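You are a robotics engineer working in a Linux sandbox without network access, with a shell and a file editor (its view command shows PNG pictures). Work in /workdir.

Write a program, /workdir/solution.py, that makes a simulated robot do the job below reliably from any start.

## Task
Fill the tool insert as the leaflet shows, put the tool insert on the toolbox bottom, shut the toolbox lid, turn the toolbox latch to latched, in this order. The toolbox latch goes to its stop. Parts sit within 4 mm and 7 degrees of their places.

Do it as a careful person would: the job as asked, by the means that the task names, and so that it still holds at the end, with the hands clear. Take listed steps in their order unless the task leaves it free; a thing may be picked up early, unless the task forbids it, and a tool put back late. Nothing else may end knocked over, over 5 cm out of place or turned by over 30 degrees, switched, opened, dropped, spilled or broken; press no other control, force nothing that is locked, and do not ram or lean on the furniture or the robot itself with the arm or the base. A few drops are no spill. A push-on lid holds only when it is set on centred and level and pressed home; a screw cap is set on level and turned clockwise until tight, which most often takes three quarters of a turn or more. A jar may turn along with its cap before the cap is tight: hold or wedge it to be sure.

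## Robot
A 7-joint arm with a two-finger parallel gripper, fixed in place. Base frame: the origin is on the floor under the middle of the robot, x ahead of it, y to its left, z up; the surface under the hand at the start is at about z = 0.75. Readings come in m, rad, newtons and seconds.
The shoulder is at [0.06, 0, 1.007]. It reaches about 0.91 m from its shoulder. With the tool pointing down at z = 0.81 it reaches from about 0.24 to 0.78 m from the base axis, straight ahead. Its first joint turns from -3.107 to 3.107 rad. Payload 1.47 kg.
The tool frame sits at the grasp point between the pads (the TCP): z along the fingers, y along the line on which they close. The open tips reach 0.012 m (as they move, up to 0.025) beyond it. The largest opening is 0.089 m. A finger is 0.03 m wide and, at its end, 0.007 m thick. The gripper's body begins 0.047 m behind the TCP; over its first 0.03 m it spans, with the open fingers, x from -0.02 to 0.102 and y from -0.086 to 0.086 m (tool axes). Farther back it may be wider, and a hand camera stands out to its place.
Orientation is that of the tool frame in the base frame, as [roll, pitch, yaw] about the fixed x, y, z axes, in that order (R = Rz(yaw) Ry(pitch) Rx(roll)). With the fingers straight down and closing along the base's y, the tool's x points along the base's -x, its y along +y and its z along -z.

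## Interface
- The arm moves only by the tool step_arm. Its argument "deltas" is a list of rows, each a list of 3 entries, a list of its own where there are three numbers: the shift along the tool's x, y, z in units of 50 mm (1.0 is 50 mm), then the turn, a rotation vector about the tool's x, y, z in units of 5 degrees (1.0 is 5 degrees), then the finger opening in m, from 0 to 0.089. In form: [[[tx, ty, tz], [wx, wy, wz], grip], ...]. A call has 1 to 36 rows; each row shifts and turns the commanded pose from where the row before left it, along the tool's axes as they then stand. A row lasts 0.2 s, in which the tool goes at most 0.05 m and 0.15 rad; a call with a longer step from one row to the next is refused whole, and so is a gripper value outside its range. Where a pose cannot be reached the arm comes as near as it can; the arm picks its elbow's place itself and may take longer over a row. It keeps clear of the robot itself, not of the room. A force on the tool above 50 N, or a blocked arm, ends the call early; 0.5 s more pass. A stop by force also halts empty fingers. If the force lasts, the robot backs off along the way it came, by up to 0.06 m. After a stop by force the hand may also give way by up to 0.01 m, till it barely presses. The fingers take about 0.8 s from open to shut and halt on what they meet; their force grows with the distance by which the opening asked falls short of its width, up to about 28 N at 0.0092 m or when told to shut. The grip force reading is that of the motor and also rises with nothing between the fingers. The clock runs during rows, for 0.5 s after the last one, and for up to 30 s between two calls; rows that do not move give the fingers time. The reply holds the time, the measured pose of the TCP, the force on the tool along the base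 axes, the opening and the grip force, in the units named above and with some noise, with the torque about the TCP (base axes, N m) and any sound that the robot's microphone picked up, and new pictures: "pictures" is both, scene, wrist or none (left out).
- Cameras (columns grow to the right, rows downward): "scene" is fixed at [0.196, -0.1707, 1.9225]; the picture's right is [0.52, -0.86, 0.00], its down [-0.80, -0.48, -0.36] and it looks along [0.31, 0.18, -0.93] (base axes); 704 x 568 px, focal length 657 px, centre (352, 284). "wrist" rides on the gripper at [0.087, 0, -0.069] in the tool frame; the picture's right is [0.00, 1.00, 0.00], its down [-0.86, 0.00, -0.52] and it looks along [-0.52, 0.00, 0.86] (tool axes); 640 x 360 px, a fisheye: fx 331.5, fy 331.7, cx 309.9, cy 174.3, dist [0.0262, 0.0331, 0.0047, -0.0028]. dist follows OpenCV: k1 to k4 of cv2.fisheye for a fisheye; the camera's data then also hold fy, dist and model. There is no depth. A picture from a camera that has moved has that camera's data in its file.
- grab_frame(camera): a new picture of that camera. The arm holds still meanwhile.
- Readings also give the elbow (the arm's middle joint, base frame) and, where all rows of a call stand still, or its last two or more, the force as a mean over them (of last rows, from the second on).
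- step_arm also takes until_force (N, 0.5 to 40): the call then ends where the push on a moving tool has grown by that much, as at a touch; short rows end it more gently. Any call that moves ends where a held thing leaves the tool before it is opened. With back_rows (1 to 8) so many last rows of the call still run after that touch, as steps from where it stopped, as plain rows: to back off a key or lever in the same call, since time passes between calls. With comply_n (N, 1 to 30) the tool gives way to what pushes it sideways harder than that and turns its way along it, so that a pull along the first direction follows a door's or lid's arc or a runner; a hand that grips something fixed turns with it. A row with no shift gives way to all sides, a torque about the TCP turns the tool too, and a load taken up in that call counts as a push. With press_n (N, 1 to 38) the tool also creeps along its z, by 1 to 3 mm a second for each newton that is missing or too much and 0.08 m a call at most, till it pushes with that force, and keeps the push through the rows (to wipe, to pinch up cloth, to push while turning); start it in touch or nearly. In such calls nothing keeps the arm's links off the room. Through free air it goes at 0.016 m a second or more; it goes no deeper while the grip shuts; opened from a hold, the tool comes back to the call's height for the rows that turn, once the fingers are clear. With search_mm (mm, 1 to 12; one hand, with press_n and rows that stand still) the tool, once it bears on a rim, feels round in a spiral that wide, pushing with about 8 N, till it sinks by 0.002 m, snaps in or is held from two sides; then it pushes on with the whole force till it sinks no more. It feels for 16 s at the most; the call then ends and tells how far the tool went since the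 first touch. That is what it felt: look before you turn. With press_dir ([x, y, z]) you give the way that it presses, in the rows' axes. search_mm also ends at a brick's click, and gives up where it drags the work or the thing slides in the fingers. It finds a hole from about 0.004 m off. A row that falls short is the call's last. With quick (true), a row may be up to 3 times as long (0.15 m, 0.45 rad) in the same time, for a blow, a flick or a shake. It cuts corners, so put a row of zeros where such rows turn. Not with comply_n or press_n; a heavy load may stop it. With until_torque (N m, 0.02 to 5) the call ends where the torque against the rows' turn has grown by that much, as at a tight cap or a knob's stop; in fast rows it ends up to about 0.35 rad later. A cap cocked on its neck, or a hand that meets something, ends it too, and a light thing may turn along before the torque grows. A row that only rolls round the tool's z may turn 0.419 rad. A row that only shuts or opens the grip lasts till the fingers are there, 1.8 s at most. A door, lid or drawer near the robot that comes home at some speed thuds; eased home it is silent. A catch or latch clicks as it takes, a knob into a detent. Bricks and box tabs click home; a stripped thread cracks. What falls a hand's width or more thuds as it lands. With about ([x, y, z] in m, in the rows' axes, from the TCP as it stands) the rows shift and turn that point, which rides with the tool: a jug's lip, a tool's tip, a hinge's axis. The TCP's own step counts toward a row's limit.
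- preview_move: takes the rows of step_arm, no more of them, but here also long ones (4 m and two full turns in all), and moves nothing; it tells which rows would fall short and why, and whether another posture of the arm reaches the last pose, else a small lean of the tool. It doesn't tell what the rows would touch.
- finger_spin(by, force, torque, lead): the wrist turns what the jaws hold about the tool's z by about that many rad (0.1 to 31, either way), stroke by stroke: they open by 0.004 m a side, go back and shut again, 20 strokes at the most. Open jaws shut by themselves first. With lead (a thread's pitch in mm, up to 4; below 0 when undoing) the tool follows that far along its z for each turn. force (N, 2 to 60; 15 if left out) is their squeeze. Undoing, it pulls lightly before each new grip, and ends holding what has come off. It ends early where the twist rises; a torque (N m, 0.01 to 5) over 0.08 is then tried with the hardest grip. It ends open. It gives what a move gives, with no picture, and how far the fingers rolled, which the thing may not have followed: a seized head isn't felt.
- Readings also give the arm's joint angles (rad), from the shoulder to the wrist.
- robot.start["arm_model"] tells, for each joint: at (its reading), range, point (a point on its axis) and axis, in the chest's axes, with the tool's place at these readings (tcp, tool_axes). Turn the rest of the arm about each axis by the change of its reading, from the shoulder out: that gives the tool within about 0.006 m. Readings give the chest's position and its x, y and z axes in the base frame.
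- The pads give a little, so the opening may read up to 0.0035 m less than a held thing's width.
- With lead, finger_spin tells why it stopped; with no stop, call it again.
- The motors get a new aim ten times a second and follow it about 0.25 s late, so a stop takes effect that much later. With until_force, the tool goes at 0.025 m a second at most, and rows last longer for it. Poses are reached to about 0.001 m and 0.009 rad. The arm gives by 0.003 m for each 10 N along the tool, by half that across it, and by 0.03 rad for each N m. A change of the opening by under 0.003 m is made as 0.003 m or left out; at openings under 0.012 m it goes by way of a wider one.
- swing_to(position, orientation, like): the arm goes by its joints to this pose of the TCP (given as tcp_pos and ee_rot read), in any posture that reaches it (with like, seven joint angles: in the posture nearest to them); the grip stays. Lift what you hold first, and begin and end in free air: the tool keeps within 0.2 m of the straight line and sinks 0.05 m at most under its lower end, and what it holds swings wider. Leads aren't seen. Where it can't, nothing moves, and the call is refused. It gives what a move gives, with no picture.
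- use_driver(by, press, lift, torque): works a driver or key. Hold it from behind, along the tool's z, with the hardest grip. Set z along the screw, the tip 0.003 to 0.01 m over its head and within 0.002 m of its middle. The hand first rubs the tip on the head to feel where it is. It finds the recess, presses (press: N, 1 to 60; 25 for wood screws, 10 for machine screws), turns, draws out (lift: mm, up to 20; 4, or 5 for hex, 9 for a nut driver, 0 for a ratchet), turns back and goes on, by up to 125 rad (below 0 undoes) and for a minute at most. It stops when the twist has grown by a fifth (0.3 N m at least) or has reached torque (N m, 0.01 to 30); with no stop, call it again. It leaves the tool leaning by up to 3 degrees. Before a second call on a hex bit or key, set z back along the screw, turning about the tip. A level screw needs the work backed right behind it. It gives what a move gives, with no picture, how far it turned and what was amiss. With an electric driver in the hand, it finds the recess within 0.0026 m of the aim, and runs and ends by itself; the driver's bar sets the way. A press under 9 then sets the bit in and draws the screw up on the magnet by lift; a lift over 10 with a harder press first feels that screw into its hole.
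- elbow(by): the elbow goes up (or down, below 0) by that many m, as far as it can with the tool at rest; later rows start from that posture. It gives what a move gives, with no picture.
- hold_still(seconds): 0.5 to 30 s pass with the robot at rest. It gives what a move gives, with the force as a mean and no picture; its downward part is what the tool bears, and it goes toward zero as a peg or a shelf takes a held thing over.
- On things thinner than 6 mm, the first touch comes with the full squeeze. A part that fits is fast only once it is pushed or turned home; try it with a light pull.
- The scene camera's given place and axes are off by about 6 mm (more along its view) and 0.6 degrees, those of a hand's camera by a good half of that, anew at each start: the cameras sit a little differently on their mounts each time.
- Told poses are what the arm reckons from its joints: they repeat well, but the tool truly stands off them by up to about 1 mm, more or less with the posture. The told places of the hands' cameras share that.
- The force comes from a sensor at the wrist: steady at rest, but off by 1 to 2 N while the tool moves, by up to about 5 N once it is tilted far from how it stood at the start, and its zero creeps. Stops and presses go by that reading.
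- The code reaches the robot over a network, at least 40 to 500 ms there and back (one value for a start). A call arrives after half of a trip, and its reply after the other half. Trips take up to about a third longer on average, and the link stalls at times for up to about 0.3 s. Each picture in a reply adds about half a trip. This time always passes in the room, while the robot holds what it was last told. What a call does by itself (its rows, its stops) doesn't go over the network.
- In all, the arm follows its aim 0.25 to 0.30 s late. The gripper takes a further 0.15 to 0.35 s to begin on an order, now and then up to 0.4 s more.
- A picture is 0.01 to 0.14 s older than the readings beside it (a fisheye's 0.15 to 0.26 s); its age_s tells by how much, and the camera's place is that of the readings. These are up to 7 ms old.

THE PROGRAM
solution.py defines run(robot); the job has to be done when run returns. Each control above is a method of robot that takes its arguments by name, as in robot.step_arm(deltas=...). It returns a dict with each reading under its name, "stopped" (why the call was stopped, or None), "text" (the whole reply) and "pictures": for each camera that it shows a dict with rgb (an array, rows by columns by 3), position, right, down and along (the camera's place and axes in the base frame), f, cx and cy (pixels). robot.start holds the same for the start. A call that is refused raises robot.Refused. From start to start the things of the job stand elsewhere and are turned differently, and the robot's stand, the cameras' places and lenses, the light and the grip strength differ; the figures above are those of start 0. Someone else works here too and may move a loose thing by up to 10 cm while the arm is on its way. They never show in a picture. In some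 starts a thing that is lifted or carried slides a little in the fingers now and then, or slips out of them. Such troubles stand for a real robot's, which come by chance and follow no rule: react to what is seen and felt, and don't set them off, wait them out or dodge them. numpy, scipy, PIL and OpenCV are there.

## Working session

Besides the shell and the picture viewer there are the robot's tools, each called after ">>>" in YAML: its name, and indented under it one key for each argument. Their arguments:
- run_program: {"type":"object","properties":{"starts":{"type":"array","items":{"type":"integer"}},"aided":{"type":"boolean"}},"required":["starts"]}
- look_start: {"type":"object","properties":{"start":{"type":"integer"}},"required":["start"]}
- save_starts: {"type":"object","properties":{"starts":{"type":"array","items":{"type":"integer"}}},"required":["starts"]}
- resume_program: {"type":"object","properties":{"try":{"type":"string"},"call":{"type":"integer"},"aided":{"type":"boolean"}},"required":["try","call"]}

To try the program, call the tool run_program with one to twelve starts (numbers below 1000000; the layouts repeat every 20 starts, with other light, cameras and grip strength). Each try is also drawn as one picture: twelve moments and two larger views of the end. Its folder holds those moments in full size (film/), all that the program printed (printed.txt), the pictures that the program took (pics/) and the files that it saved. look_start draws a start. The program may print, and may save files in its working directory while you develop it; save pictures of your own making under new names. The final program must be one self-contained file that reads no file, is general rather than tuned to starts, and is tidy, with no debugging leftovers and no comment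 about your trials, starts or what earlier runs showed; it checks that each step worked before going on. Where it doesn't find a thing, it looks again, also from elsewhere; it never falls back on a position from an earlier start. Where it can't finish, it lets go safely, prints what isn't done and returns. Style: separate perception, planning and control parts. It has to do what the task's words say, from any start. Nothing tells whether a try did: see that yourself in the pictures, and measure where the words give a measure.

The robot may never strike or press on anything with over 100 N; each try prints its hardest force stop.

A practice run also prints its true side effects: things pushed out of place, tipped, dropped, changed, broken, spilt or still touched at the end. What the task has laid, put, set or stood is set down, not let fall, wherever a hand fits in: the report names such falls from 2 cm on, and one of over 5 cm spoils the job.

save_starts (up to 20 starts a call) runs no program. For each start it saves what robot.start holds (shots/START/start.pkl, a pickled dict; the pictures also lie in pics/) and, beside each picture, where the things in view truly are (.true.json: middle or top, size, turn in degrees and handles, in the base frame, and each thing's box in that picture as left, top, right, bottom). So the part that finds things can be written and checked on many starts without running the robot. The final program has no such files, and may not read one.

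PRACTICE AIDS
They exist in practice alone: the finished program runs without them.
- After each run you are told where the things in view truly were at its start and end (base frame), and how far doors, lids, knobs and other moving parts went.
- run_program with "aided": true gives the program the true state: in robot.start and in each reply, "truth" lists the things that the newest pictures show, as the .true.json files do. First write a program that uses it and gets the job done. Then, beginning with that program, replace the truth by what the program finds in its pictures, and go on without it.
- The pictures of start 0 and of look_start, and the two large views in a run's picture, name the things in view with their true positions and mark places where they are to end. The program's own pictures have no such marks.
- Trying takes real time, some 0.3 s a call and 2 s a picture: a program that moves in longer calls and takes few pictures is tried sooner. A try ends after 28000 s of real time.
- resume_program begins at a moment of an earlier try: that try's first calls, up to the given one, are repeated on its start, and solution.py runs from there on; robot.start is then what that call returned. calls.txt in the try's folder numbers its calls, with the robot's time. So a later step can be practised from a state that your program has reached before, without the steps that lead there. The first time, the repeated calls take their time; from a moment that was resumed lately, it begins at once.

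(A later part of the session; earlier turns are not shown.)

```bash
cd /workdir; cat src/e_job.py
```

```text
# ======================================================================================
# The job
# ======================================================================================

class Setback(Exception):
    """A step didn't work."""


class NoWay(Setback):
    """The arm has no way to a pose."""


class GaveUp(Exception):
    """A step didn't work however often it was tried."""


class Worker:
    """The robot's skills: it travels, finds things, and takes and puts them."""

    def __init__(self, robot):
        self.arm, self.camera, self.scene = Arm(robot), Camera(), Scene()
        self.kinematics = Kinematics(robot.start)
        self.planner = Planner(self.kinematics, self.scene)
        self.errand = None      # the errand of the thing in the hand
        self.held = None        # that thing's pose in the hand
        self.missed = {}        # for a thing, the ways along which it has just been looked at in vain
        self.astray = set()     # the things that turned out not to be where they were last seen

    @property
    def carried(self):
        return self.errand and self.errand.thing

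    def on_table(self, bearing, radius):
        return (self.kinematics.shoulder + apply(turn(z=bearing), (radius, 0, 0))) * (1, 1, 0) + TABLE * UP

    # ---- Travelling

    def feel_load(self):
        """Note where the thing in the hand now is, or that it has slipped out."""
        thing = self.carried
        if thing:
            pose = self.arm.pose @ self.held
            self.scene.place(thing, pose)
            if self.arm.gap < 0.45 * self.errand.width:
                self.errand = None
                self.scene.place(thing, shift(*pose[:2, 3]) @ turn(z=heading_of(pose)) @ thing.rests[0])
                raise Setback(f"the {thing.name} slipped out of the fingers")

    def move(self, *poses, **options):
        arrived = self.arm.move(*poses, **options)
        self.feel_load()
        if not arrived:
            raise Setback("the hand was stopped on its way")

    def lower(self, *poses, step=3.0):
        self.move(*poses, step=step, turn_step=1.5 * DEG, until_force=5)

    def swing(self, hand, joints, halvings=2):
        start = self.arm.joints
        arrived = self.arm.swing(hand, joints)
        self.feel_load()
        if not arrived:
            if self.arm.stopped:
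                raise Setback("the arm was stopped on its way")
            if not halvings:
                raise NoWay("the arm couldn't swing over")
            middle = (start + joints) / 2
            self.swing(self.kinematics.forward(middle)[0], middle, halvings - 1)
            self.swing(hand, joints, halvings - 1)

    def travel(self, hand, joints):
        if joints is None:
            raise NoWay("the place is out of reach")
        route = self.planner.route(self.arm.joints, joints, self.arm.gap, self.carried)
        if self.carried is INSERT:
            poses = self.planner.level_carry(self.arm.joints, route, self.held)
            self.move(*poses[:-1], hand, step=14, turn_step=4 * DEG, until_force=10)
            return
        for stop in route:
            self.swing(hand if stop is joints else self.kinematics.forward(stop)[0], stop)

    def back_off(self):
        """Come free after a setback: open what holds nothing, and go up."""
        if not self.carried and self.arm.opening == 0:
            self.arm.fingers(min(self.arm.gap + 8, 89))
        if self.arm.aim[2, 2] > -np.cos(45 * DEG):
            self.arm.move(drawn_back(self.arm.aim), step=5.0, until_force=10)
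        lift = TABLE + 90 - lowest_point(self.arm.aim, self.arm.gap)
        if lift > 0:
            self.arm.move(shift(z=lift) @ self.arm.aim, step=5.0, until_force=10)

    # ---- Finding things

    def look(self):
        view = View(self.arm.look(), self.camera, self.arm.pose, self.arm.gap)
        self.feel_load()
        return view

    def look_at(self, target, distance, heading, pitches, shunned=()):
        """A view of the target from about this side, or None if there is no safe one."""
        found = self.planner.viewpoint(target, distance, heading, pitches, self.arm.gap, self.carried, shunned)
        try:
            self.travel(*found or (None, None))
        except NoWay:
            return None
        return self.look()

    def views_of(self, plans, shunned=()):
        """The views that these (target, distance, heading, pitches) give, each along another way."""
        views = []
        for plan in plans:
            views += filter(None, [self.look_at(*plan, [*shunned, *(view.way for view in views)])])
        return views

    def close_views(self, thing):
        return self.views_of(self.planner.close_looks(thing), self.missed.get(thing, ()))

    def sight(self, thing, views, target, span=130):
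        """Find the thing in the views: where it was last seen, else up to `span` from the target."""
        fit = locate(thing, self.scene[thing], views, self.scene.known(thing)) if thing in self.scene else None
        if views and (fit is None or np.mean(fit.support) < 0.72 or fit.colour < 0.2):
            found = detect(thing, views, square_around(target, span), self.scene.known(*self.scene.group(thing)))
            fit = max(filter(None, (fit, found)), key=lambda fit: fit.score, default=None)
        if fit:
            self.scene.place(thing, fit.pose)
        return fit is not None

    def sight_neighbours(self, thing, views):
        """Find the loose parts that were last seen near the thing, and those of its kind not yet seen."""
        target = self.scene[thing][:3, 3]
        for part in PARTS:
            if part in self.scene:
                may_be_near = norm(self.scene[part][:3, 3] - target) < 120
            else:
                may_be_near = part.is_socket == thing.is_socket
            if may_be_near and part not in (thing, self.carried, *self.scene.seated):
                self.sight(part, views, target)

    def measure(self, thing):
        """Fit the thing in two close views, and anew if they were badly aimed. Returns the views, or None."""
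        for _ in range(3):
            expected, views = self.scene[thing], self.close_views(thing)
            missed = self.missed.pop(thing, [])
            if not self.sight(thing, views, expected[:3, 3]):
                self.missed[thing] = missed[-2:] + [view.way for view in views]
                return None
            distance, angle = apart(expected, self.scene[thing])
            if distance < 25 and np.sin(angle) < 0.4:
                break
        self.sight_neighbours(thing, views)
        return views

    def find(self, thing):
        """Measure the thing where it was last seen; failing that, look for it round there and all over the table."""
        self.astray.discard(thing)
        views = thing in self.scene and self.measure(thing)
        last = self.scene[thing if thing in self.scene else INSERT][:3, 3]
        targets = [self.on_table(bearing * DEG, radius) for bearing in range(-100, 76, 25) for radius in (420, 660)]
        distance = 300 if isinstance(thing, Part) else 450
        for target in [last, *sorted(targets, key=lambda target: norm(target - last))]:
            if not views:
                view = self.look_at(target, distance, self.kinematics.bearing(target), (15, 31, 45))
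                views = view and self.sight(thing, [view], target, 0.8 * distance) and self.measure(thing)
        if not views:
            raise Setback(f"the {thing.name} can't be found")
        return views

    def keep_up_with(self, thing, view, least=0.5, clear=0.7):
        """Correct the thing's pose by a view on the way to it. Only a fit with clear support may move it far."""
        pose, known = self.scene[thing], self.scene.known(thing)
        fit = track(thing, pose, [view], (3, 3, 0, 0, 0, 0.05 * (not stands(pose))), 6, known, least=least)
        if fit is None and showing(thing, pose, [view], known):
            self.astray.add(thing)
            raise Setback(f"the {thing.name} isn't where it was")
        if fit and (fit.support[0] > clear or apart(pose, fit.pose)[0] < 1.2):
            self.scene.place(thing, fit.pose)

    # ---- Taking and putting

    def take(self, errand, grasp):
        thing = errand.thing
        self.scene.seated.discard(thing)
        self.arm.fingers(errand.width + OPEN_TO_TAKE)
        way = self.planner.way_to_grasp(errand, grasp)
        self.travel(way[0], self.planner.posture(way, self.scene.obstacles(thing)))
        for stage, step in ((1, 4.0), (2, 1.5)):
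            self.keep_up_with(thing, self.look())
            self.lower(self.planner.way_to_grasp(errand, grasp)[stage], step=step)
        self.arm.fingers(0)
        if not errand.width - 5.5 < self.arm.gap < errand.width + 2:
            raise Setback(f"the fingers didn't get hold of the {thing.name}")
        self.errand, self.held = errand, inv(self.arm.pose) @ self.scene[thing]
        if thing is not INSERT and not errand.by_the_ends:
            self.held = pinched(self.held)
        self.check_hold(self.look(), resting=True)
        self.move(*self.planner.way_down(errand, self.arm.aim)[-2::-1], step=6.0)

    def check_hold(self, view, resting=False):
        """See how the thing now lies in the fingers."""
        thing = self.carried
        pads = self.arm.pose @ shift(z=finger_tip(self.errand.width) - 5)
        fit = track_in_hand(thing, self.scene[thing], view, pads, self.scene.known(thing), resting)
        if fit:
            self.held = inv(self.arm.pose) @ fit.pose
            self.feel_load()

    def put(self):
        errand, thing = self.errand, self.carried
        found = (self.planner.place_for(errand, self.held)
                 or self.planner.place_for(errand, self.held, give=2.0 if errand.carrier else 12.0))
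        if found is None:
            raise Setback(f"the {thing.name} can't be put in its place as it is held")
        way = self.planner.way_to_place(errand, found[1], self.held)
        self.travel(way[0], self.planner.posture(way, self.scene.obstacles(thing)))
        for stage in (0, 1):
            if stage:
                self.lower(way[1], step=4.0)
            view = self.look()
            self.check_hold(view)
            if errand.carrier:
                self.keep_up_with(errand.carrier, view)
            way = self.planner.way_to_place(errand, found[1], self.held)
        self.lower(*way[1:-1], shift(z=13) @ way[-1], step=1.5)
        self.set_down(way[-1])
        place = self.planner.carrier_pose(errand) @ found[1]
        if errand.carrier and thing.is_socket:
            self.work_onto_peg(place, way[-1])
        self.let_go()
        self.scene.place(thing, place)
        self.move(*way[-2::-1], step=6.0)

    def set_down(self, hand):
        """Go the last stretch by touch."""
        aim = shift(*0.7 * self.arm.lag(self.held[:3, 3])) @ hand
        self.arm.move(shift(z=12.5) @ aim, shift(z=-3) @ aim, step=0.6, until_force=3.5)
        self.feel_load()

    def work_onto_peg(self, place, hand):
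        """After an early touch, see whether the socket has slid in the fingers; if not, dab round for the peg."""
        socket, limit, first_touch = self.carried, place[2, 3] + 5, self.arm.pose[2, 3]
        if self.scene[socket][2, 3] > limit:
            self.check_hold(self.look())
        if self.scene[socket][2, 3] <= limit:
            return
        for offset in apply(turn(z=heading_of(hand)), np.vstack([1.8 * circle(6), 3.3 * circle(8)])):
            self.set_down(shift(*offset) @ hand)
            if self.arm.pose[2, 3] < first_touch - PEG_HEIGHT / 2:
                return
        raise Setback(f"the {socket.name} didn't go down over its peg")

    def let_go(self):
        self.arm.fingers(self.errand.width + OPEN_TO_LEAVE)
        self.errand = None

    def deliver(self):
        """Put the thing in the hand in its place. After a setback, look anew, but never tilt the insert for it."""
        for tries_left in (2, 1, 0):
            try:
                return self.put()
            except Setback as setback:
                if not (self.carried and tries_left) or self.errand.carrier is OPEN_TOOLBOX:
                    raise
                print("Setback:", setback)
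                self.back_off()
                if self.errand.carrier:
                    self.find(self.errand.carrier)

    def put_aside(self, taken_from):
        """Put the thing in the hand on a free spot, the insert back; failing that, down where it is."""
        thing = self.carried
        self.back_off()
        self.errand = (Errand(INSERT, [], [(0.0, taken_from)], None, STRAIGHT_DOWN) if thing is INSERT
                       else self.planner.table_errand(thing, [], thing.rests, self.errand.by_the_ends))
        try:
            self.deliver()
        finally:
            if self.carried:
                self.arm.move(shift(z=TABLE - lowest_point(self.arm.aim, self.arm.gap)) @ self.arm.aim,
                              step=2.0, until_force=3.5)
                self.feel_load()
                self.let_go()

    def do_errand(self, errands):
        """Do the first of the errands for which there is a grasp. It ends with the hand empty."""
        errand, grasp = self.planner.first_doable(errands)
        if errand is None:
            raise Setback("the fingers have no room")
        taken_from = self.scene[errand.thing]
        try:
            self.take(errand, grasp)
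            self.deliver()
        finally:
            if self.carried:
                self.put_aside(taken_from)

    # ---- Moving what is hinged to the toolbox; the ways are given in its frame

    def begin_at(self, toolbox, way):
        """Go to the beginning of the way in a posture that allows all of it."""
        poses = [self.scene[toolbox] @ hand for hand in way]
        for joints in self.planner.easy_postures(poses, self.scene.obstacles(toolbox)):
            self.travel(poses[0], joints)
            if self.arm.can_follow(poses[::len(poses) // 35 + 1][1:] + poses[-1:]):
                self.keep_up_with(toolbox, self.look(), least=0.35, clear=0.78)
                return
        raise Setback("the arm has no posture for this move")

    def along(self, toolbox, way, **options):
        self.move(*(self.scene[toolbox] @ hand for hand in way), **options)

    def lead(self, toolbox, way, squeezed):
        """Pinch what is at the way's start, lead it along if it is there, and draw back."""
        self.arm.fingers(OPEN_AT_TOOLBOX)
        self.begin_at(toolbox, [drawn_back(way[0]), *way, drawn_back(way[-1])])
        try:
            self.along(toolbox, way[:1], step=3.0, until_force=5)
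            self.arm.fingers(squeezed)
            if self.arm.gap > squeezed + 1:
                self.along(toolbox, way[1:])
        finally:
            self.arm.fingers(OPEN_AT_TOOLBOX)
            self.arm.move(drawn_back(self.arm.aim), step=8.0)


class Job(Worker):
    """The task's steps, each with its check."""

    def attempt(self, step, *things, tries):
        """Repeat a step until it tells that it is done. What has gone astray is found first."""
        trouble = "its check failed"
        for _ in range(tries):
            try:
                for thing in self.astray.intersection(self.scene):
                    self.find(thing)
                if step(*things):
                    return
            except (Setback, self.arm.robot.Refused) as setback:
                trouble = setback
                print("Setback:", setback)
                self.back_off()
        raise GaveUp(trouble)

    def survey(self):
        """Look over the table from high up until the insert and the toolbox are found. Returns the views."""
        shots = []
        for bearings in ((30, -5, -40, -70), (-105, 65), (100, -140)):
            for bearing in np.array(bearings) * DEG:
                self.travel(*self.planner.viewpoint(self.on_table(bearing, 560), 470, bearing, [31], self.arm.gap)
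                            or (None, None))
                shots.append((self.arm.look(), self.camera, self.arm.pose, self.arm.gap))
            self.camera.balance([shot[0] for shot in shots[:3]])
            views, area = [View(*shot) for shot in shots], square_around(self.kinematics.shoulder, 900)
            self.scene.clear()
            for thing, cell in ((OPEN_TOOLBOX, 8), (LEAFLET, 8), (INSERT, 4), (BOARD, 4)):
                score, pose = search(thing, thing.rests[0], views, area, cell, self.scene.known())[0]
                if score > 0.5:
                    self.scene[thing] = pose
            if INSERT in self.scene and OPEN_TOOLBOX in self.scene:
                return views
        raise Setback("the tool insert and the open toolbox can't both be found")

    def learn_camera_mount(self):
        """Calibrate the camera by views of the insert from above and from four sides."""
        target = self.scene[INSERT][:3, 3]
        view = self.look_at(target, 300, self.kinematics.bearing(target), (31, 20))
        score, pose = search(INSERT, INSERT.rests[0], [view], square_around(target, 150), 3)[0] if view else (0, None)
        if score < 0.4:
            raise Setback("the tool insert isn't where it was")
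        self.scene[INSERT] = pose
        views = [self.look_at(apply(pose, (60, 0, 0)), 190, heading_of(pose) + side * DEG, (15, 0, 25))
                 for side in (-90, 0, 90, 180)]
        pose = calibrate(self.camera, INSERT, pose, [view, *filter(None, views)])
        if pose is None:
            raise Setback("the views of the tool insert don't agree")
        self.scene[INSERT] = pose

    def take_stock(self):
        """Note where the things are, and where the table is free."""
        overview = self.survey()
        self.learn_camera_mount()
        for part in SCREWDRIVERS:
            self.sight(part, overview, self.on_table(-40 * DEG, 520), 480)
        if BOARD in self.scene:
            target, views = self.scene[BOARD][:3, 3], self.close_views(BOARD)
            for thing in (BOARD, *SOCKETS):
                self.sight(thing, views, target)
        spots = [self.on_table(bearing * DEG, radius) for bearing in range(-75, 61, 5) for radius in (420, 480, 540)]
        self.scene.free_spots = bare_table(overview, spots)
        return True

    def note_seat(self, part):
        """Tell whether the part was last seen in its seat, and note it."""
        distance, angle = apart(self.scene[part], self.scene[INSERT] @ part.seat)
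        if distance < (2.7 if part.is_socket else 3.2) and angle < 5 * DEG:
            self.scene.seated.add(part)
        return part in self.scene.seated

    def check_seat(self, part, views):
        """Tell whether the views show the part in its seat, and note it."""
        self.scene.seated.discard(part)
        fit = track_in_seat(part, self.scene[INSERT] @ part.seat, views, self.scene.known(part))
        if fit:
            self.scene[part] = fit.pose
        return fit is not None and self.note_seat(part)

    def is_found_in_seat(self, part):
        """Find the part, wherever it is. Tell whether that is in its seat, and note it."""
        views = self.find(part)
        if part.is_socket:
            self.scene[part] = hex_first(part, self.scene[part], views)
        if not self.scene.on_insert(part):
            return False
        self.keep_up_with(INSERT, views[-1])
        return self.note_seat(part)

    def seat(self, part):
        """Bring the part into its seat, or one step nearer to it. Tells whether it is seated."""
        if self.is_found_in_seat(part):
            return True
        self.do_errand(self.planner.errands_for(part))
        if apart(self.scene[part], self.scene[INSERT] @ part.seat)[0] > 15:
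            return False
        view = self.look()
        self.keep_up_with(INSERT, view)
        return self.check_seat(part, [view])

    def fill_insert(self):
        """Seat the parts, then any that had to make room for another, and check them all."""
        for part in PARTS * 2:
            if part not in self.scene.seated:
                self.attempt(self.seat, part, tries=18)
        views = self.find(INSERT)
        for part in SCREWDRIVERS:
            self.check_seat(part, views)
        views = self.views_of(self.planner.looks_at_pegs())
        self.sight(INSERT, views, self.scene[INSERT][:3, 3], 40)
        for part in SOCKETS:
            self.check_seat(part, views)
        return all(part in self.scene.seated or self.is_found_in_seat(part) for part in PARTS)

    def insert_is_stowed(self):
        return norm(apply(inv(self.scene[OPEN_TOOLBOX]), self.scene[INSERT][:3, 3])[:2]) < 8

    def parts_stayed_seated(self):
        """Look down into the toolbox from several sides, until each part has shown in its seat."""
        unseen, target = PARTS, self.scene[INSERT][:3, 3]
        for side in (0, 90, -90, 45, -45):
            view = self.look_at(target, 260, heading_of(self.scene[OPEN_TOOLBOX]) + side * DEG, (31, 25, 38))
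            if view and self.sight(INSERT, [view], target, 40):
                unseen = [part for part in unseen if not self.check_seat(part, [view])]
            if not unseen:
                return True
        return False

    def stow_insert(self):
        self.find(OPEN_TOOLBOX)
        if not self.insert_is_stowed():
            self.attempt(self.fill_insert, tries=2)
            self.do_errand([stow_errand()])
        return self.parts_stayed_seated() and self.insert_is_stowed()

    def lid_is_shut(self):
        """Measure the toolbox as a shut one; if it doesn't look so, note it as open again."""
        self.scene[SHUT_TOOLBOX] = self.scene.pop(OPEN_TOOLBOX)
        if not self.measure(SHUT_TOOLBOX):
            self.scene[OPEN_TOOLBOX] = self.scene.pop(SHUT_TOOLBOX)
        return SHUT_TOOLBOX in self.scene

    def shut_lid(self):
        self.find(OPEN_TOOLBOX)
        try:
            self.lead(OPEN_TOOLBOX, lid_arc(), 31)
        except Setback as setback:
            print("Setback:", setback)
        self.arm.heard = ""
        return self.lid_is_shut()

    def push_latch_up(self):
        way = latch_push()
        self.arm.fingers(0)
        self.begin_at(SHUT_TOOLBOX, way)
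        self.along(SHUT_TOOLBOX, way[1:2], step=6.0, until_force=8)
        self.along(SHUT_TOOLBOX, way[2:-1], step=2.0)
        self.along(SHUT_TOOLBOX, way[-1:], step=8.0)

    def is_latched(self):
        views = self.find(SHUT_TOOLBOX)
        return "click" in self.arm.heard and tab_is_covered(self.scene[SHUT_TOOLBOX], views)

    def turn_latch(self):
        if self.is_latched():
            return True
        self.lead(SHUT_TOOLBOX, latch_lift(), 33)
        self.push_latch_up()
        self.lead(SHUT_TOOLBOX, latch_twist(), 30)
        return self.is_latched()

    def run(self):
        steps = {"finding the things": self.take_stock, "filling the tool insert": self.fill_insert,
                 "putting the insert into the toolbox": self.stow_insert,
                 "shutting the lid": self.shut_lid, "latching the toolbox": self.turn_latch}
        for index, step in enumerate(steps.values()):
            try:
                self.attempt(step, tries=3)
            except GaveUp as trouble:
                print(f"Not done: {', '.join(list(steps)[index:])} ({trouble}).")
                return
        print("Done.")


def run(robot):
    Job(robot).run()
```

```bash
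cd /workdir; cat src/c_planning.py
```

```text
# ======================================================================================
# Planning
# ======================================================================================

class Kinematics:
    """The arm's joints, from the model that the robot gives of itself."""
    LEVER = 150.0           # mm that count as much as one radian of the tool's turn
    STRAIGHT_ELBOW = 0.47

    def __init__(self, start):
        model = start["arm_model"]
        chest = frame(np.transpose(start["chest axes"]), 1000 * np.array(start["chest position"]))
        tool_axes = Rotation.from_matrix(np.transpose(model["tool_axes"])).as_matrix()
        self.given_at = np.array(model["at"])
        self.points = apply(chest, 1000 * np.array(model["point"]))
        self.axes = unit(np.array(model["axis"]) @ chest[:3, :3].T)
        self.tool = chest @ frame(tool_axes, 1000 * np.array(model["tcp"]))
        self.low, self.high = np.array(model["range"]).T
        self.low[3] = self.STRAIGHT_ELBOW
        self.shoulder = self.points[0]

    def forward(self, joints):
        """The tool's pose, and a point and the direction of each joint's axis."""
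        rotation, offset = np.eye(3), np.zeros(3)
        points, axes = [], []
        for point, axis, angle in zip(self.points, self.axes, joints - self.given_at):
            points.append(rotation @ point + offset)
            axes.append(rotation @ axis)
            rotation = rotation @ cv2.Rodrigues(axis * angle)[0]
            offset = points[-1] - rotation @ point
        return frame(rotation, offset) @ self.tool, np.array(points), np.array(axes)

    def _miss(self, joints, goal):
        tool, points, axes = self.forward(joints)
        miss = np.r_[goal[:3, 3] - tool[:3, 3], self.LEVER * turn_vector(goal[:3, :3] @ tool[:3, :3].T)]
        return miss, np.c_[np.cross(axes, tool[:3, 3] - points), self.LEVER * axes].T

    def bearing(self, point):
        return np.arctan2(point[1] - self.shoulder[1], point[0] - self.shoulder[0])

    def margin(self, joints):
        return min(np.min(joints - self.low), np.min(self.high - joints))

    def may_reach(self, goal):
        """A quick test that rules out goals far out of reach."""
        return norm(apply(goal, (0, 0, -247)) - self.shoulder) < 740

    def nearest(self, goal, joints, swivel):
        """Joints near the given ones that come closest to the goal, and by how much they miss it."""
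        joints = np.array(joints, float)
        for _ in range(40):
            miss, jacobian = self._miss(joints, goal)
            liked = np.clip(joints, self.low + 0.2, self.high - 0.2)
            weights = np.where(liked == joints, 0.0, 400.0)
            liked[2], weights[2] = swivel, 0.3
            step = np.linalg.solve(jacobian.T @ jacobian + np.diag(weights + 0.05),
                                   jacobian.T @ miss + weights * (liked - joints))
            joints += step * min(1.0, 0.35 / (np.abs(step).max() + 1e-9))
            if np.abs(step).max() < 1e-3:
                break
        return joints, norm(self._miss(joints, goal)[0])

    def solve(self, goal, swivel=0.0):
        """An elbow-up posture for the goal, clear of the joints' limits, or None."""
        bearing = self.bearing(goal[:3, 3])
        spin = wrap(bearing - np.arctan2(goal[0, 1], -goal[1, 1]))
        found = []
        for last in (spin, spin - np.copysign(2 * np.pi, spin)):
            if abs(last) < np.pi + 0.3:
                joints, miss = self.nearest(goal, (bearing, 0.5, swivel, 1.8, 0.0, 1.3, last), swivel)
                if miss < 0.5 and self.margin(joints) > 0.13 and abs(joints[2] - swivel) < 0.9:
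                    found.append(joints)
        return min(found, key=lambda joints: abs(joints[2] - swivel), default=None)

    def follow(self, joints, poses):
        """The postures that straight moves through these poses lead to, or None."""
        path = []
        for pose in poses:
            for _ in range(30):
                miss, jacobian = self._miss(joints, pose)
                if norm(miss) < 0.3:
                    break
                step = jacobian.T @ np.linalg.solve(jacobian @ jacobian.T + 25 * np.eye(6), miss)
                joints = joints + step * min(1.0, 0.1 / np.abs(step).max())
            if norm(miss) > 0.3 or self.margin(joints) < 0.05:
                return None
            path.append(joints)
        return path


def spheres_at(points, radius):
    return np.c_[points, np.broadcast_to(radius, len(points))]


def moved(pose, spheres):
    return spheres_at(apply(pose, spheres[:, :3]), spheres[:, 3])


def box_surface(bounds, spacing, faces=(0, 1, 2)):
    """Points on those of the box's faces that are square to these axes."""
    points = lattice(*(np.linspace(a, b, int(np.ceil((b - a) / spacing)) + 1) for a, b in bounds.T))
    return points[((points == bounds[0]) | (points == bounds[1]))[:, faces].any(axis=1)]


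def box_top(bounds, spacing):
    return box_surface(box(*bounds.T[:2], bounds[[1, 1], 2]), spacing)


@functools.cache
def spheres_of(thing):
    """Spheres that stand for the thing in its own frame; the large things are padded."""
    if thing.is_socket:
        ring = np.roll(circle(12), 1, axis=1) * (thing.width / 2 - 1)
        return spheres_at(np.vstack([ring + (x, 0, 0) for x in (-11.5, 0, 11.5)]), 1.0)
    if thing in SCREWDRIVERS:
        along = np.arange(thing.profile[0, 0] + 3, thing.profile[-1, 0], 4.0)
        return spheres_at(lattice(along, [0], [0]), thing.radius(along) + 0.3)
    if thing is INSERT:
        pegs = [(*socket.seat[:2, 3], PEG_HEIGHT - 2.5, 2.5) for socket in SOCKETS]
        points = np.vstack([box_top(b, 4.0) for b in INSERT_BOXES] + [box_top(PLATE, 6.0)])
        return np.vstack([spheres_at(points, 0.0), pegs])
    if thing is BOARD:
        return spheres_at(box_top(BOARD_SLAB + [[-1.5, -1.5, 0], [1.5, 1.5, 0]], 5.0), 0.0)
    if thing is LEAFLET:
        return spheres_at(apply(LEAFLET_LEAN, box_top(LEAFLET_CARD, 20.0)), 10.0)
    is_open = thing is OPEN_TOOLBOX
    points = [box_surface(BOX_BODY, 20.0, (0, 1)), apply(lid_pose(LID_OPEN * is_open), box_surface(LID_BODY, 20.0)),
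              box_surface(OPEN_TRAY if is_open else LATCH_SWEEP, 20.0)]
    return spheres_at(np.vstack(points), 10.0)


def box_distance(points, boxes):
    """Signed distances from each box to each point."""
    boxes = np.asarray(boxes)[:, None]
    beyond = np.maximum(boxes[:, :, 0] - points, points - boxes[:, :, 1])
    return norm(np.maximum(beyond, 0), axis=-1) + np.minimum(beyond.max(axis=-1), 0)


def hand_clearance(hand, gap, obstacles, within=45.0):
    """The least distance of the hand from the obstacles, up to `within`."""
    boxes = np.array(hand_boxes(gap))
    local = moved(inv(hand), obstacles)
    pad = within + local[:, 3:]
    near = (local[:, :3] > boxes.min(axis=(0, 1)) - pad) & (local[:, :3] < boxes.max(axis=(0, 1)) + pad)
    local = local[near.all(axis=1)]
    return (box_distance(local[:, :3], boxes) - local[:, 3]).min(initial=within)


def sphere_clearance(spheres, obstacles):
    distances = cdist(spheres[:, :3], obstacles[:, :3]) - spheres[:, 3:] - obstacles[:, 3]
    return min(distances.min(initial=np.inf), (spheres[:, 2] - spheres[:, 3]).min() - TABLE)


def lowest_point(hand, gap):
    return apply(hand, corners(hand_boxes(gap)))[:, 2].min()


class Scene(dict):
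    """The pose at which each thing was last seen."""

    def __init__(self):
        super().__init__()
        self.seated = set()         # the parts that ride in the insert
        self.free_spots = []

    def group(self, thing):
        return [thing, *self.seated] if thing is INSERT else [thing]

    def place(self, thing, pose):
        """Set the thing's pose, and move along what rides in it."""
        for rider in self.group(thing)[1:]:
            self[rider] = pose @ inv(self[thing]) @ self[rider]
        self[thing] = pose

    def on_insert(self, part):
        return part in self and beyond(INSERT, self[part][:3, 3], self.known()) < 0

    def known(self, *without):
        return [(thing, pose) for thing, pose in self.items() if thing not in without]

    def spheres(self, things):
        return np.vstack([np.zeros((0, 4))] + [moved(self[thing], spheres_of(thing)) for thing in things])

    def obstacles(self, without=None):
        return self.spheres([thing for thing in self if thing not in self.group(without)])


# ---- Ways to hold things and places to put them

HOVER = 70.0
OPEN_TO_TAKE = 9.0
OPEN_TO_LEAVE = 4.0
STRAIGHT_DOWN = np.array([(0, 0, HOVER), (0, 0, 25), (0, 0, 0)])
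UNDER_THE_HANDLE = np.array([(-6, 0, HOVER), (-6, 0, 25), (-6, 0, 17), (0, 0, 13), (0, 0, 0)])
PAST_THE_TRAY = np.array([(-3, 0, 150), (-3, 0, 100), (-3, 0, 62), (0, 0, 46), (0, 0, 0)])


@dataclass
class Errand:
    """A thing's way from where it is to one of several places."""
    thing: Thing
    holds: list             # (cost, the thing's pose in the hand)
    places: list            # (cost, the thing's pose on the carrier)
    carrier: Thing = None   # None for the table
    way_in: np.ndarray = None       # offsets from the place, along the carrier's axes, from the hover down
    by_the_ends: bool = False       # whether the fingers close along the thing instead of across it

    @property
    def width(self):
        return SOCKET_LENGTH if self.by_the_ends else self.thing.width


def hold(pose, point, hand, gap, depth):
    """How a thing at this pose lies in a hand, turned so, whose lowest corner is `depth` under the point."""
    hand = shift(*point) @ hand @ shift(z=-finger_tip(gap))
    return inv(shift(z=point[2] - depth - lowest_point(hand, gap)) @ hand) @ pose


def bite(part, held):
    """Over how many millimetres the pads reach past the axis where the part is thickest."""
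    along = np.arange(*part.profile[[0, -1], 0])
    thick = along[part.radius(along) > part.profile[:, 1].max() - 0.4]
    x, _, z = apply(held, lattice(thick, [0], [0])).T
    return np.count_nonzero((np.abs(x) < 14) & (z < finger_tip(part.width) - 1.5))


def level_holds(part, pitches, slides, shallow=(3.5, 2.5)):
    """Holds across a part that lies along the x axis."""
    pose, holds = frame(part.rests[-1][:3, :3]), []
    height = apply(part.rests[-1], (part.grip_at, 0, 0))[2] - TABLE
    depths = {min(8.0, height - spare) for spare in (1.5, 3.0)} | set(shallow)
    for heading, pitch, slide, depth in itertools.product((0, np.pi), pitches, slides, depths):
        held = hold(pose, apply(pose, (part.grip_at + slide, 0, 0)), hand_pose(heading, pitch * DEG), part.width, depth)
        cost = abs(pitch / 10) ** 1.5 + (slide / 8) ** 2 + 2 * (max(depths) - depth) ** 0.5 + 0.5 * (heading == 0)
        if bite(part, held) >= 3:
            holds.append((cost + 8 / bite(part, held), held))
    return holds


def upright_holds(socket):
    """Holds round a standing socket in which the pads reach well past its top."""
    pose = axis_pose((0, 0, 0), 0.0, np.pi / 2)
    holds = [((pitch / 10) ** 2 + (slide / 6) ** 2 + ((15 - depth) / 3.5) ** 2,
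              hold(pose, (slide, 0, 12.5), hand_pose(0.0, pitch * DEG), socket.width, depth))
             for pitch, slide, depth in itertools.product((0, -10, 10, 20), (0, -6, 6, 10), (15.0, 11.0, 7.0))]
    return [(cost, held) for cost, held in holds if apply(held, (12.5, 0, 0))[2] < finger_tip(socket.width) - 4]


def end_holds(socket):
    """Holds on the two ends of a socket that lies along the x axis; pitched, the pads put only a corner down."""
    radius, holds = socket.width / 2, []
    rim = np.roll(circle(24), 1, axis=1) * (radius - 1.5)
    for heading, pitch, slide, depth in itertools.product((np.pi / 2, -np.pi / 2), (0, 30, -30), (0, -0.5, 0.5, -1, 1),
                                                          (radius - 2, 2.0, -2.5)):
        held = hold(np.eye(4), (0, slide * (18 - radius), 0), hand_pose(heading, pitch * DEG), SOCKET_LENGTH, depth)
        x, _, z = apply(held, rim).T
        covered = np.mean((np.abs(x) < 15) & (z < finger_tip(SOCKET_LENGTH) - 1))
        if covered > 0.3:
            holds.append((abs(pitch) / 20 + slide ** 2 + 8 * (1 - covered), held))
    return holds


def tilting_holds(socket, hex_up):
    """Holds that leave the hand clear of the table with the socket lying, and standing hex end up or down."""
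    pose = turn(z=0.0 if hex_up else np.pi)
    return [(cost, hold(pose, (slide, 0, 0), hand_pose(np.pi, pitch * DEG), socket.width, socket.width / 2 - 1.5))
            for cost, slide, pitch in ((0.0, -2.0, 63), (1.0, -0.7, 55))]


def handle_holds():
    """Holds on the insert's handle; a deep one leaves it room to slide."""
    return [(abs(pitch) / 10 + (21 - depth) / 3,
             hold(np.eye(4), HANDLE.mean(axis=0), hand_pose(heading, pitch * DEG), INSERT.width, depth))
            for heading, pitch, depth in itertools.product((np.pi / 2, -np.pi / 2), (0, -10, 10, 20), (21, 17, 12))]


def pinched(held):
    """The pose that a part takes once the flat pads have drawn its axis into their middle plane."""
    axis = unit(held[:3, 0] * (1, 0, 1))
    side = np.array([0.0, -np.copysign(1.0, axis[0]), 0.0])
    return frame(np.c_[axis, side, np.cross(axis, side)], held[:3, 3] * (1, 0, 1))


def stances(thing, pose, rolls=(0,)):
    """The pose, turned about the thing's axis in the ways that leave it the same, with their costs."""
    if thing.is_socket and stands(pose):
        return [(0.0, pose @ turn(x=spin)) for spin in np.arange(0, 360, 15) * DEG]
    return [(3 * (roll / 10) ** 2, pose @ turn(x=roll * DEG)) for roll in rolls]


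def seat_errand(part):
    holds = upright_holds(part) if part.is_socket else level_holds(part, (0, -10, 10, -20, 20, 30), (0, -8, 8))
    return Errand(part, holds, stances(part, part.seat), INSERT, UNDER_THE_HANDLE if part is TESTER else STRAIGHT_DOWN)


def stow_errand():
    places = [(0.0, shift(2, 0, BOX_FLOOR + PLATE_TOP) @ turn(z=side * np.pi / 2)) for side in (1, -1)]
    return Errand(INSERT, handle_holds(), places, OPEN_TOOLBOX, PAST_THE_TRAY)


# ---- The hand's paths at the lid and the latch, in the toolbox's frame

OPEN_AT_TOOLBOX = 48.0


def on_lid_tab(angle):
    """The hand as it pinches the lid's tab; it pitches so as to stay clear of the lid and the table."""
    pitch = np.interp(angle, (0, 65 * DEG, LID_OPEN), (80 * DEG, 100 * DEG, 45 * DEG))
    return shift(*apply(lid_pose(angle), (-150.8, 0, 4.5))) @ hand_pose(0.0, pitch) @ shift(12.5, 0, -21.5)


def lid_arc():
    """The lid's way from open to shut; it is eased home."""
    return [on_lid_tab(angle * DEG) for angle in np.r_[np.arange(120, 5, -2.5), np.arange(5, -0.1, -0.5)]]


def drawn_back(hand):
    return hand @ shift(z=-40)


def latch_lift():
    """The pinch that swings the hanging latch out."""
    pinch = shift(*apply(turn(y=8 * DEG), (0, 0, -24))) @ hand_pose(0.0, 70 * DEG) @ shift(-4, 0, -18)
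    return [shift(*LATCH_PIVOT) @ turn(y=angle * DEG) @ pinch for angle in range(0, 61, 3)]


def latch_push():
< truncated lines 328-348 >
...urn sphere_clearance(spheres_at(np.vstack([wrist, np.linspace(points[5], points[3], 9)]), 48.0), obstacles)

    def clearance(self, joints, gap, obstacles, load=None):
        """Least distance of the arm, the hand and what it holds from all else."""
        hand = self.kinematics.forward(joints)[0]
        least = min(hand_clearance(hand, gap, obstacles), lowest_point(hand, gap) - TABLE,
                    self.arm_clearance(joints, obstacles))
        return least if load is None else min(least, sphere_clearance(moved(hand, load), obstacles))

    def posture(self, poses, obstacles, swivel=0.0):
        """Joints for the first pose from which straight moves lead through the others, or None."""
        joints = self.kinematics.solve(poses[0], swivel)
        path = None if joints is None else self.kinematics.follow(joints, poses)
        return joints if path is not None and all(self.arm_clearance(q, obstacles) > 5 for q in path) else None

    def easy_postures(self, poses, obstacles):
        """Postures for the first pose from which straight moves lead through the others, the easiest first."""
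        rated = []
        for swivel in (0.0, 0.3, -0.3, 0.6, -0.6, 0.9, -0.9):
            joints = self.posture(poses, obstacles, swivel)
            if joints is not None:
                path = self.kinematics.follow(joints, poses)
                margin = min(0.45, *map(self.kinematics.margin, path))
                rated.append((0.02 * np.abs(np.diff(path, axis=0)).sum() + 0.05 * abs(swivel) - margin, joints))
        return [joints for _, joints in sorted(rated, key=lambda option: option[0])]

    def route(self, start, goal, gap, held=None):
        """Postures to go through from start to goal, as low as is safe."""
        obstacles, load = self.scene.obstacles(without=held), None
        ends = [self.kinematics.forward(q)[0] for q in (start, goal)]
        if held is not None:
            load = moved(inv(ends[0]), self.scene.spheres(self.scene.group(held)))
            load = load[::len(load) // 250 + 1]
        at_ends = [self.clearance(q, gap, obstacles, load) for q in (start, goal)]

        def raised(joints, level):
            hand = self.kinematics.forward(joints)[0]
            inward = unit((self.kinematics.shoulder - hand[:3, 3]) * (1, 1, 0))
            for retreat in (0, 25, 50, 100) if level > hand[2, 3] + 5 else ():
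                above = shift(*(retreat * inward + (level - hand[2, 3]) * UP)) @ hand
                found, miss = self.kinematics.nearest(above, joints, joints[2])
                if miss < 1 and self.kinematics.margin(found) > 0.1:
                    return found
            return joints

        def spare_room(postures):
            """Clearance beyond what is asked: 25 mm, less close to the two ends."""
            least = np.inf
            for a, b in zip(postures, postures[1:]):
                for joints in np.linspace(a, b, int(np.abs((b - a) * (8, 8, 5, 5, 3, 3, 2)).max() * 4) + 3)[1:]:
                    hand = self.kinematics.forward(joints)[0]
                    asked = min(25.0, *(room - 3 + 0.15 * norm((hand - end)[:2, 3])
                                        for room, end in zip(at_ends, ends)))
                    least = min(least, self.clearance(joints, gap, obstacles, load) - asked)
                    if least < -20:
                        return least
            return least

        options = []
        for level in (0, 840, 870, 910, 960, 1020, 1080, 1150):
            postures = [start, raised(start, level), raised(goal, level), goal]
            postures = [start] + [b for a, b in zip(postures, postures[1:]) if a is not b]
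            options.append((spare_room(postures), level, postures[1:]))
            if options[-1][0] >= 0:
                break
        return max(options, key=lambda option: option[:2])[2]

    def level_carry(self, start, postures, held):
        """The hand's poses on a route, set so that the thing held in this way stays level."""
        poses = []
        for a, b in zip([start, *postures], postures):
            for joints in np.linspace(a, b, int(np.abs(b - a).max() / 0.15) + 2)[1:]:
                poses.append(level_frame(self.kinematics.forward(joints)[0] @ held) @ inv(held))
        return poses

    def viewpoint(self, target, distance, heading, pitches, gap, held=None, shunned=()):
        """A hand pose and posture from which the camera can safely look at the target, or None.

        It keeps near to the distance, the heading and the first pitches, and looks along none of the shunned ways.
        """
        obstacles, options = self.scene.obstacles(without=held), []
        for side, (rank, pitch), stretch in itertools.product(range(-160, 181, 20), enumerate(pitches), (1, 1.25, 1.5)):
            hand = hand_pose(heading + side * DEG, pitch * DEG)
            hand[:3, 3] = target - apply(hand, CAMERA_AT + stretch * distance * CAMERA_LOOKS)
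            nearest = min((norm(way - hand[:3, :3] @ CAMERA_LOOKS) for way in shunned), default=1.0)
            if self.kinematics.may_reach(hand) and lowest_point(hand, gap) > TABLE + 35:
                options.append((abs(side) / 30 + 0.3 * rank + 8 * (stretch - 1) + 30 * max(0.0, 0.5 - nearest), hand))
        for _, hand in sorted(options, key=lambda option: option[0]):
            joints = self.posture([hand], obstacles) if hand_clearance(hand, gap, obstacles) > 20 else None
            if joints is not None:
                return hand, joints
        return None

    def close_looks(self, thing):
        """The (target, distance, heading, pitches) of two views that together tell the thing's pose well."""
        pose = self.scene[thing]
        target, heading = pose[:3, 3], heading_of(pose)
        if thing is OPEN_TOOLBOX:
            return [(apply(pose, (45, 0, 115)), 290, heading, pitches) for pitches in ((31, 20, 45), (65, 55, 45))]
        if thing is SHUT_TOOLBOX:
            return [(apply(pose, (-40, 0, 100)), 280, heading, pitches) for pitches in ((45, 55, 31), (75, 65, 55))]
        if thing.is_socket and not stands(pose):
            return [(target, 160, heading + side, (-10, 0, 10)) for side in (0, np.pi)]
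        if thing.is_socket or thing is BOARD:
            distance, pitches = (170, (5, 13, 57, 66)) if thing.is_socket else (210, (-5, 5, 15, 57))
            return [(target, distance, self.kinematics.bearing(target) + side * DEG, pitches) for side in (70, -70)]
        return [(target, 230 if thing is INSERT else 190, heading + side * DEG, (5, 15, 31, 57)) for side in (90, -90)]

    def looks_at_pegs(self):
        pose = self.scene[INSERT]
        return [(apply(pose, (84, 0, 15)), 200, heading_of(pose) + side * DEG, (0, 8, 15)) for side in (-45, 45)]

    def carrier_pose(self, errand):
        return self.scene[errand.carrier] if errand.carrier else np.eye(4)

    def way_down(self, errand, hand):
        """The hand's poses from the hover down to this one, with the errand's thing in it."""
        return [shift(*self.carrier_pose(errand)[:3, :3] @ offset) @ hand for offset in errand.way_in]

    def way_to_place(self, errand, place, held):
        return self.way_down(errand, self.carrier_pose(errand) @ place @ inv(held))

    def way_to_grasp(self, errand, grasp):
        """The empty hand's poses from the hover down to this grasp, which is given in the thing's frame."""
        return [shift(z=height) @ self.scene[errand.thing] @ grasp for height in (errand.way_in[0, 2], 25, 0)]

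    @staticmethod
    def _crowding(way, gap, obstacles, give=0.0):
        """The cost of coming down this way, by how little room it leaves."""
        room = np.inf if lowest_point(way[-1], gap) + give > TABLE + 0.4 else -np.inf
        for hand in way[::-1]:
            if room + give >= 0.3:
                room = min(room, hand_clearance(hand, gap, obstacles, within=3.5))
        return np.inf if room + give < 0.3 else 0.8 * (3.5 - room) ** 2

    def _cheapest(self, options, width, slack, obstacles, limit, give):
        """Of the (cost, choice, way), the (cost with crowding, choice) that is least and in reach, or None.

        The fingers come down open by `slack` more than the width, and must be able to close to it.
        """
        rated = [(cost + self._crowding(way, width + slack, obstacles, give), cost, choice, way)
                 for cost, choice, way in options if cost < limit and self.kinematics.may_reach(way[-1])]
        best = None
        for at_least, cost, choice, way in sorted(rated, key=lambda option: option[0]):
            if at_least < limit and hand_clearance(way[-1], width, obstacles) + give > 0:
                steps = np.concatenate([np.linspace(a, b, 8) for a, b in zip(way, way[1:])])
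                cost += self._crowding(steps, width + slack, obstacles, give)
                if cost < limit and self.posture(way, obstacles) is not None:
                    best, limit = (cost, choice), cost - 0.05
        return best

    def place_for(self, errand, held, give=0.0, limit=np.inf):
        """The (cost, place) that suits a thing held so, or None. The fingers may nudge things by `give`."""
        options = [(cost, place, self.way_to_place(errand, place, held)) for cost, place in errand.places]
        return self._cheapest(options, errand.width, OPEN_TO_LEAVE, self.scene.obstacles(errand.thing), limit, give)

    def grasp_for(self, errand, give=0.0):
        """The best grasp, in the thing's frame, from which the errand can be done, or None.

        A hold gets dearer each time it is chosen, so that one that doesn't work isn't repeated for ever.
        """
        thing, best, least = errand.thing, None, np.inf
        pose, obstacles = self.scene[thing], self.scene.obstacles(thing)
        turns = stances(thing, pose, (0,) if thing is INSERT else (0, -5, 5, -10, 10, -15, 15))
        for cost, held in sorted(errand.holds, key=lambda option: option[0]):
            cost += 0.5 * self.times_chosen[held.tobytes()] ** 2
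            grasps = [(extra, inv(pose) @ stance @ inv(held)) for extra, stance in turns]
            options = [(extra, grasp, self.way_to_grasp(errand, grasp)) for extra, grasp in grasps]
            take = self._cheapest(options, errand.width, OPEN_TO_TAKE, obstacles, least - cost, give)
            put = take and self.place_for(errand, held, limit=least - cost - take[0])
            if put:
                best, chosen, least = take[1], held, cost + take[0] + put[0]
        if best is not None:
            self.times_chosen[chosen.tobytes()] += 1
        return best

    def first_doable(self, errands):
        """The first of the errands that has a grasp, and that grasp; failing that, one with a hair less room."""
        for give, batch in zip((0.0, 1.2), itertools.tee(errands)):
            for errand in batch:
                grasp = self.grasp_for(errand, give)
                if grasp is not None:
                    return errand, grasp
        return None, None

    def table_errand(self, part, holds, rests, by_the_ends=False):
        """To a free spot of the table, in one of these rests; a lying part lies square to the arm."""
        others = self.scene.obstacles(part)
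        spots = [spot for spot in self.scene.free_spots if cdist([spot], others[:, :3]).min() > 95]
        spots.sort(key=lambda spot: norm(spot - self.scene[part][:3, 3]))
        places = []
        for spot, rest in itertools.product(spots[:3], rests):
            for side in (90,) if stands(rest) else (90, -90):
                places += stances(part, shift(*spot[:2]) @ turn(z=self.kinematics.bearing(spot) + side * DEG) @ rest)
        return Errand(part, holds, places, None, STRAIGHT_DOWN, by_the_ends)

    def errands_aside(self, thing):
        """The ways to bring a thing, as it stands or lies, to where there is more room."""
        pose = self.scene[thing]
        if thing is INSERT:
            others = self.scene.obstacles(INSERT)
            places = [shift(*45 * way) @ pose for way in circle(8)]
            rooms = [cdist(apply(place, box_top(PLATE, 10.0)), others[:, :3]).min() for place in places]
            places = [(100 / room, place) for room, place in zip(rooms, places) if room > 20]
            yield Errand(INSERT, handle_holds(), places, None, STRAIGHT_DOWN)
        elif stands(pose):
            flip = turn(z=np.pi * (rise_of(pose) < 0))
            holds = [(cost, held @ flip) for cost, held in upright_holds(thing)]
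            yield self.table_errand(thing, holds, [thing.rests[0] @ flip])
        else:
            holds = level_holds(thing, range(-45, 46, 15), range(-18, 19, 6), shallow=(3.5, 2.0))
            yield self.table_errand(thing, holds, thing.rests[-1:])
            if thing.is_socket:
                yield self.table_errand(thing, end_holds(thing), thing.rests[-1:], by_the_ends=True)

    def blockers(self, part):
        """The loose things that keep the fingers off the part, first those of the grasp that needs fewest moved."""
        scene = self.scene
        loose = [other for other in PARTS if other in scene and other is not part]
        if not scene.on_insert(part):
            loose = [other for other in loose if other not in scene.seated] + [INSERT]
        spheres = {thing: scene.spheres(scene.group(thing)) for thing in loose}
        fixed = scene.spheres(set(scene).difference([part], *map(scene.group, loose)))
        options = []
        for errand in self.errands_aside(part):
            gap = errand.width + OPEN_TO_TAKE
            for (_, held), (_, stance) in itertools.product(errand.holds, stances(part, scene[part])[::2]):
                way = [shift(z=height) @ stance @ inv(held) for height in (HOVER, 25, 12, 0)]
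                if self._crowding(way, gap, fixed) < np.inf and self.posture(way, fixed) is not None:
                    options.append([thing for thing in loose if self._crowding(way, gap, spheres[thing]) == np.inf])
        return dict.fromkeys(thing for option in sorted(options, key=len) for thing in option)

    def errands_for(self, part):
        """What may be done next to bring the part to its seat, in order of preference.

        A socket has to be stood hex end up first. Failing that, room is made: on the insert, then round the part.
        """
        pose = self.scene[part]
        if not part.is_socket or rise_of(pose) > np.pi / 4:
            yield seat_errand(part)
        elif stands(pose):
            yield self.table_errand(part, tilting_holds(part, hex_up=False), part.rests[1:])
        else:
            yield self.table_errand(part, tilting_holds(part, hex_up=True), part.rests[:1])
        strays = [other for other in PARTS if other not in (part, *self.scene.seated) and self.scene.on_insert(other)]
        for thing in [part, *strays] if self.scene.on_insert(part) else [*strays, part]:
            yield from self.errands_aside(thing)
        for thing in self.blockers(part):
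            yield from self.errands_aside(thing)
```

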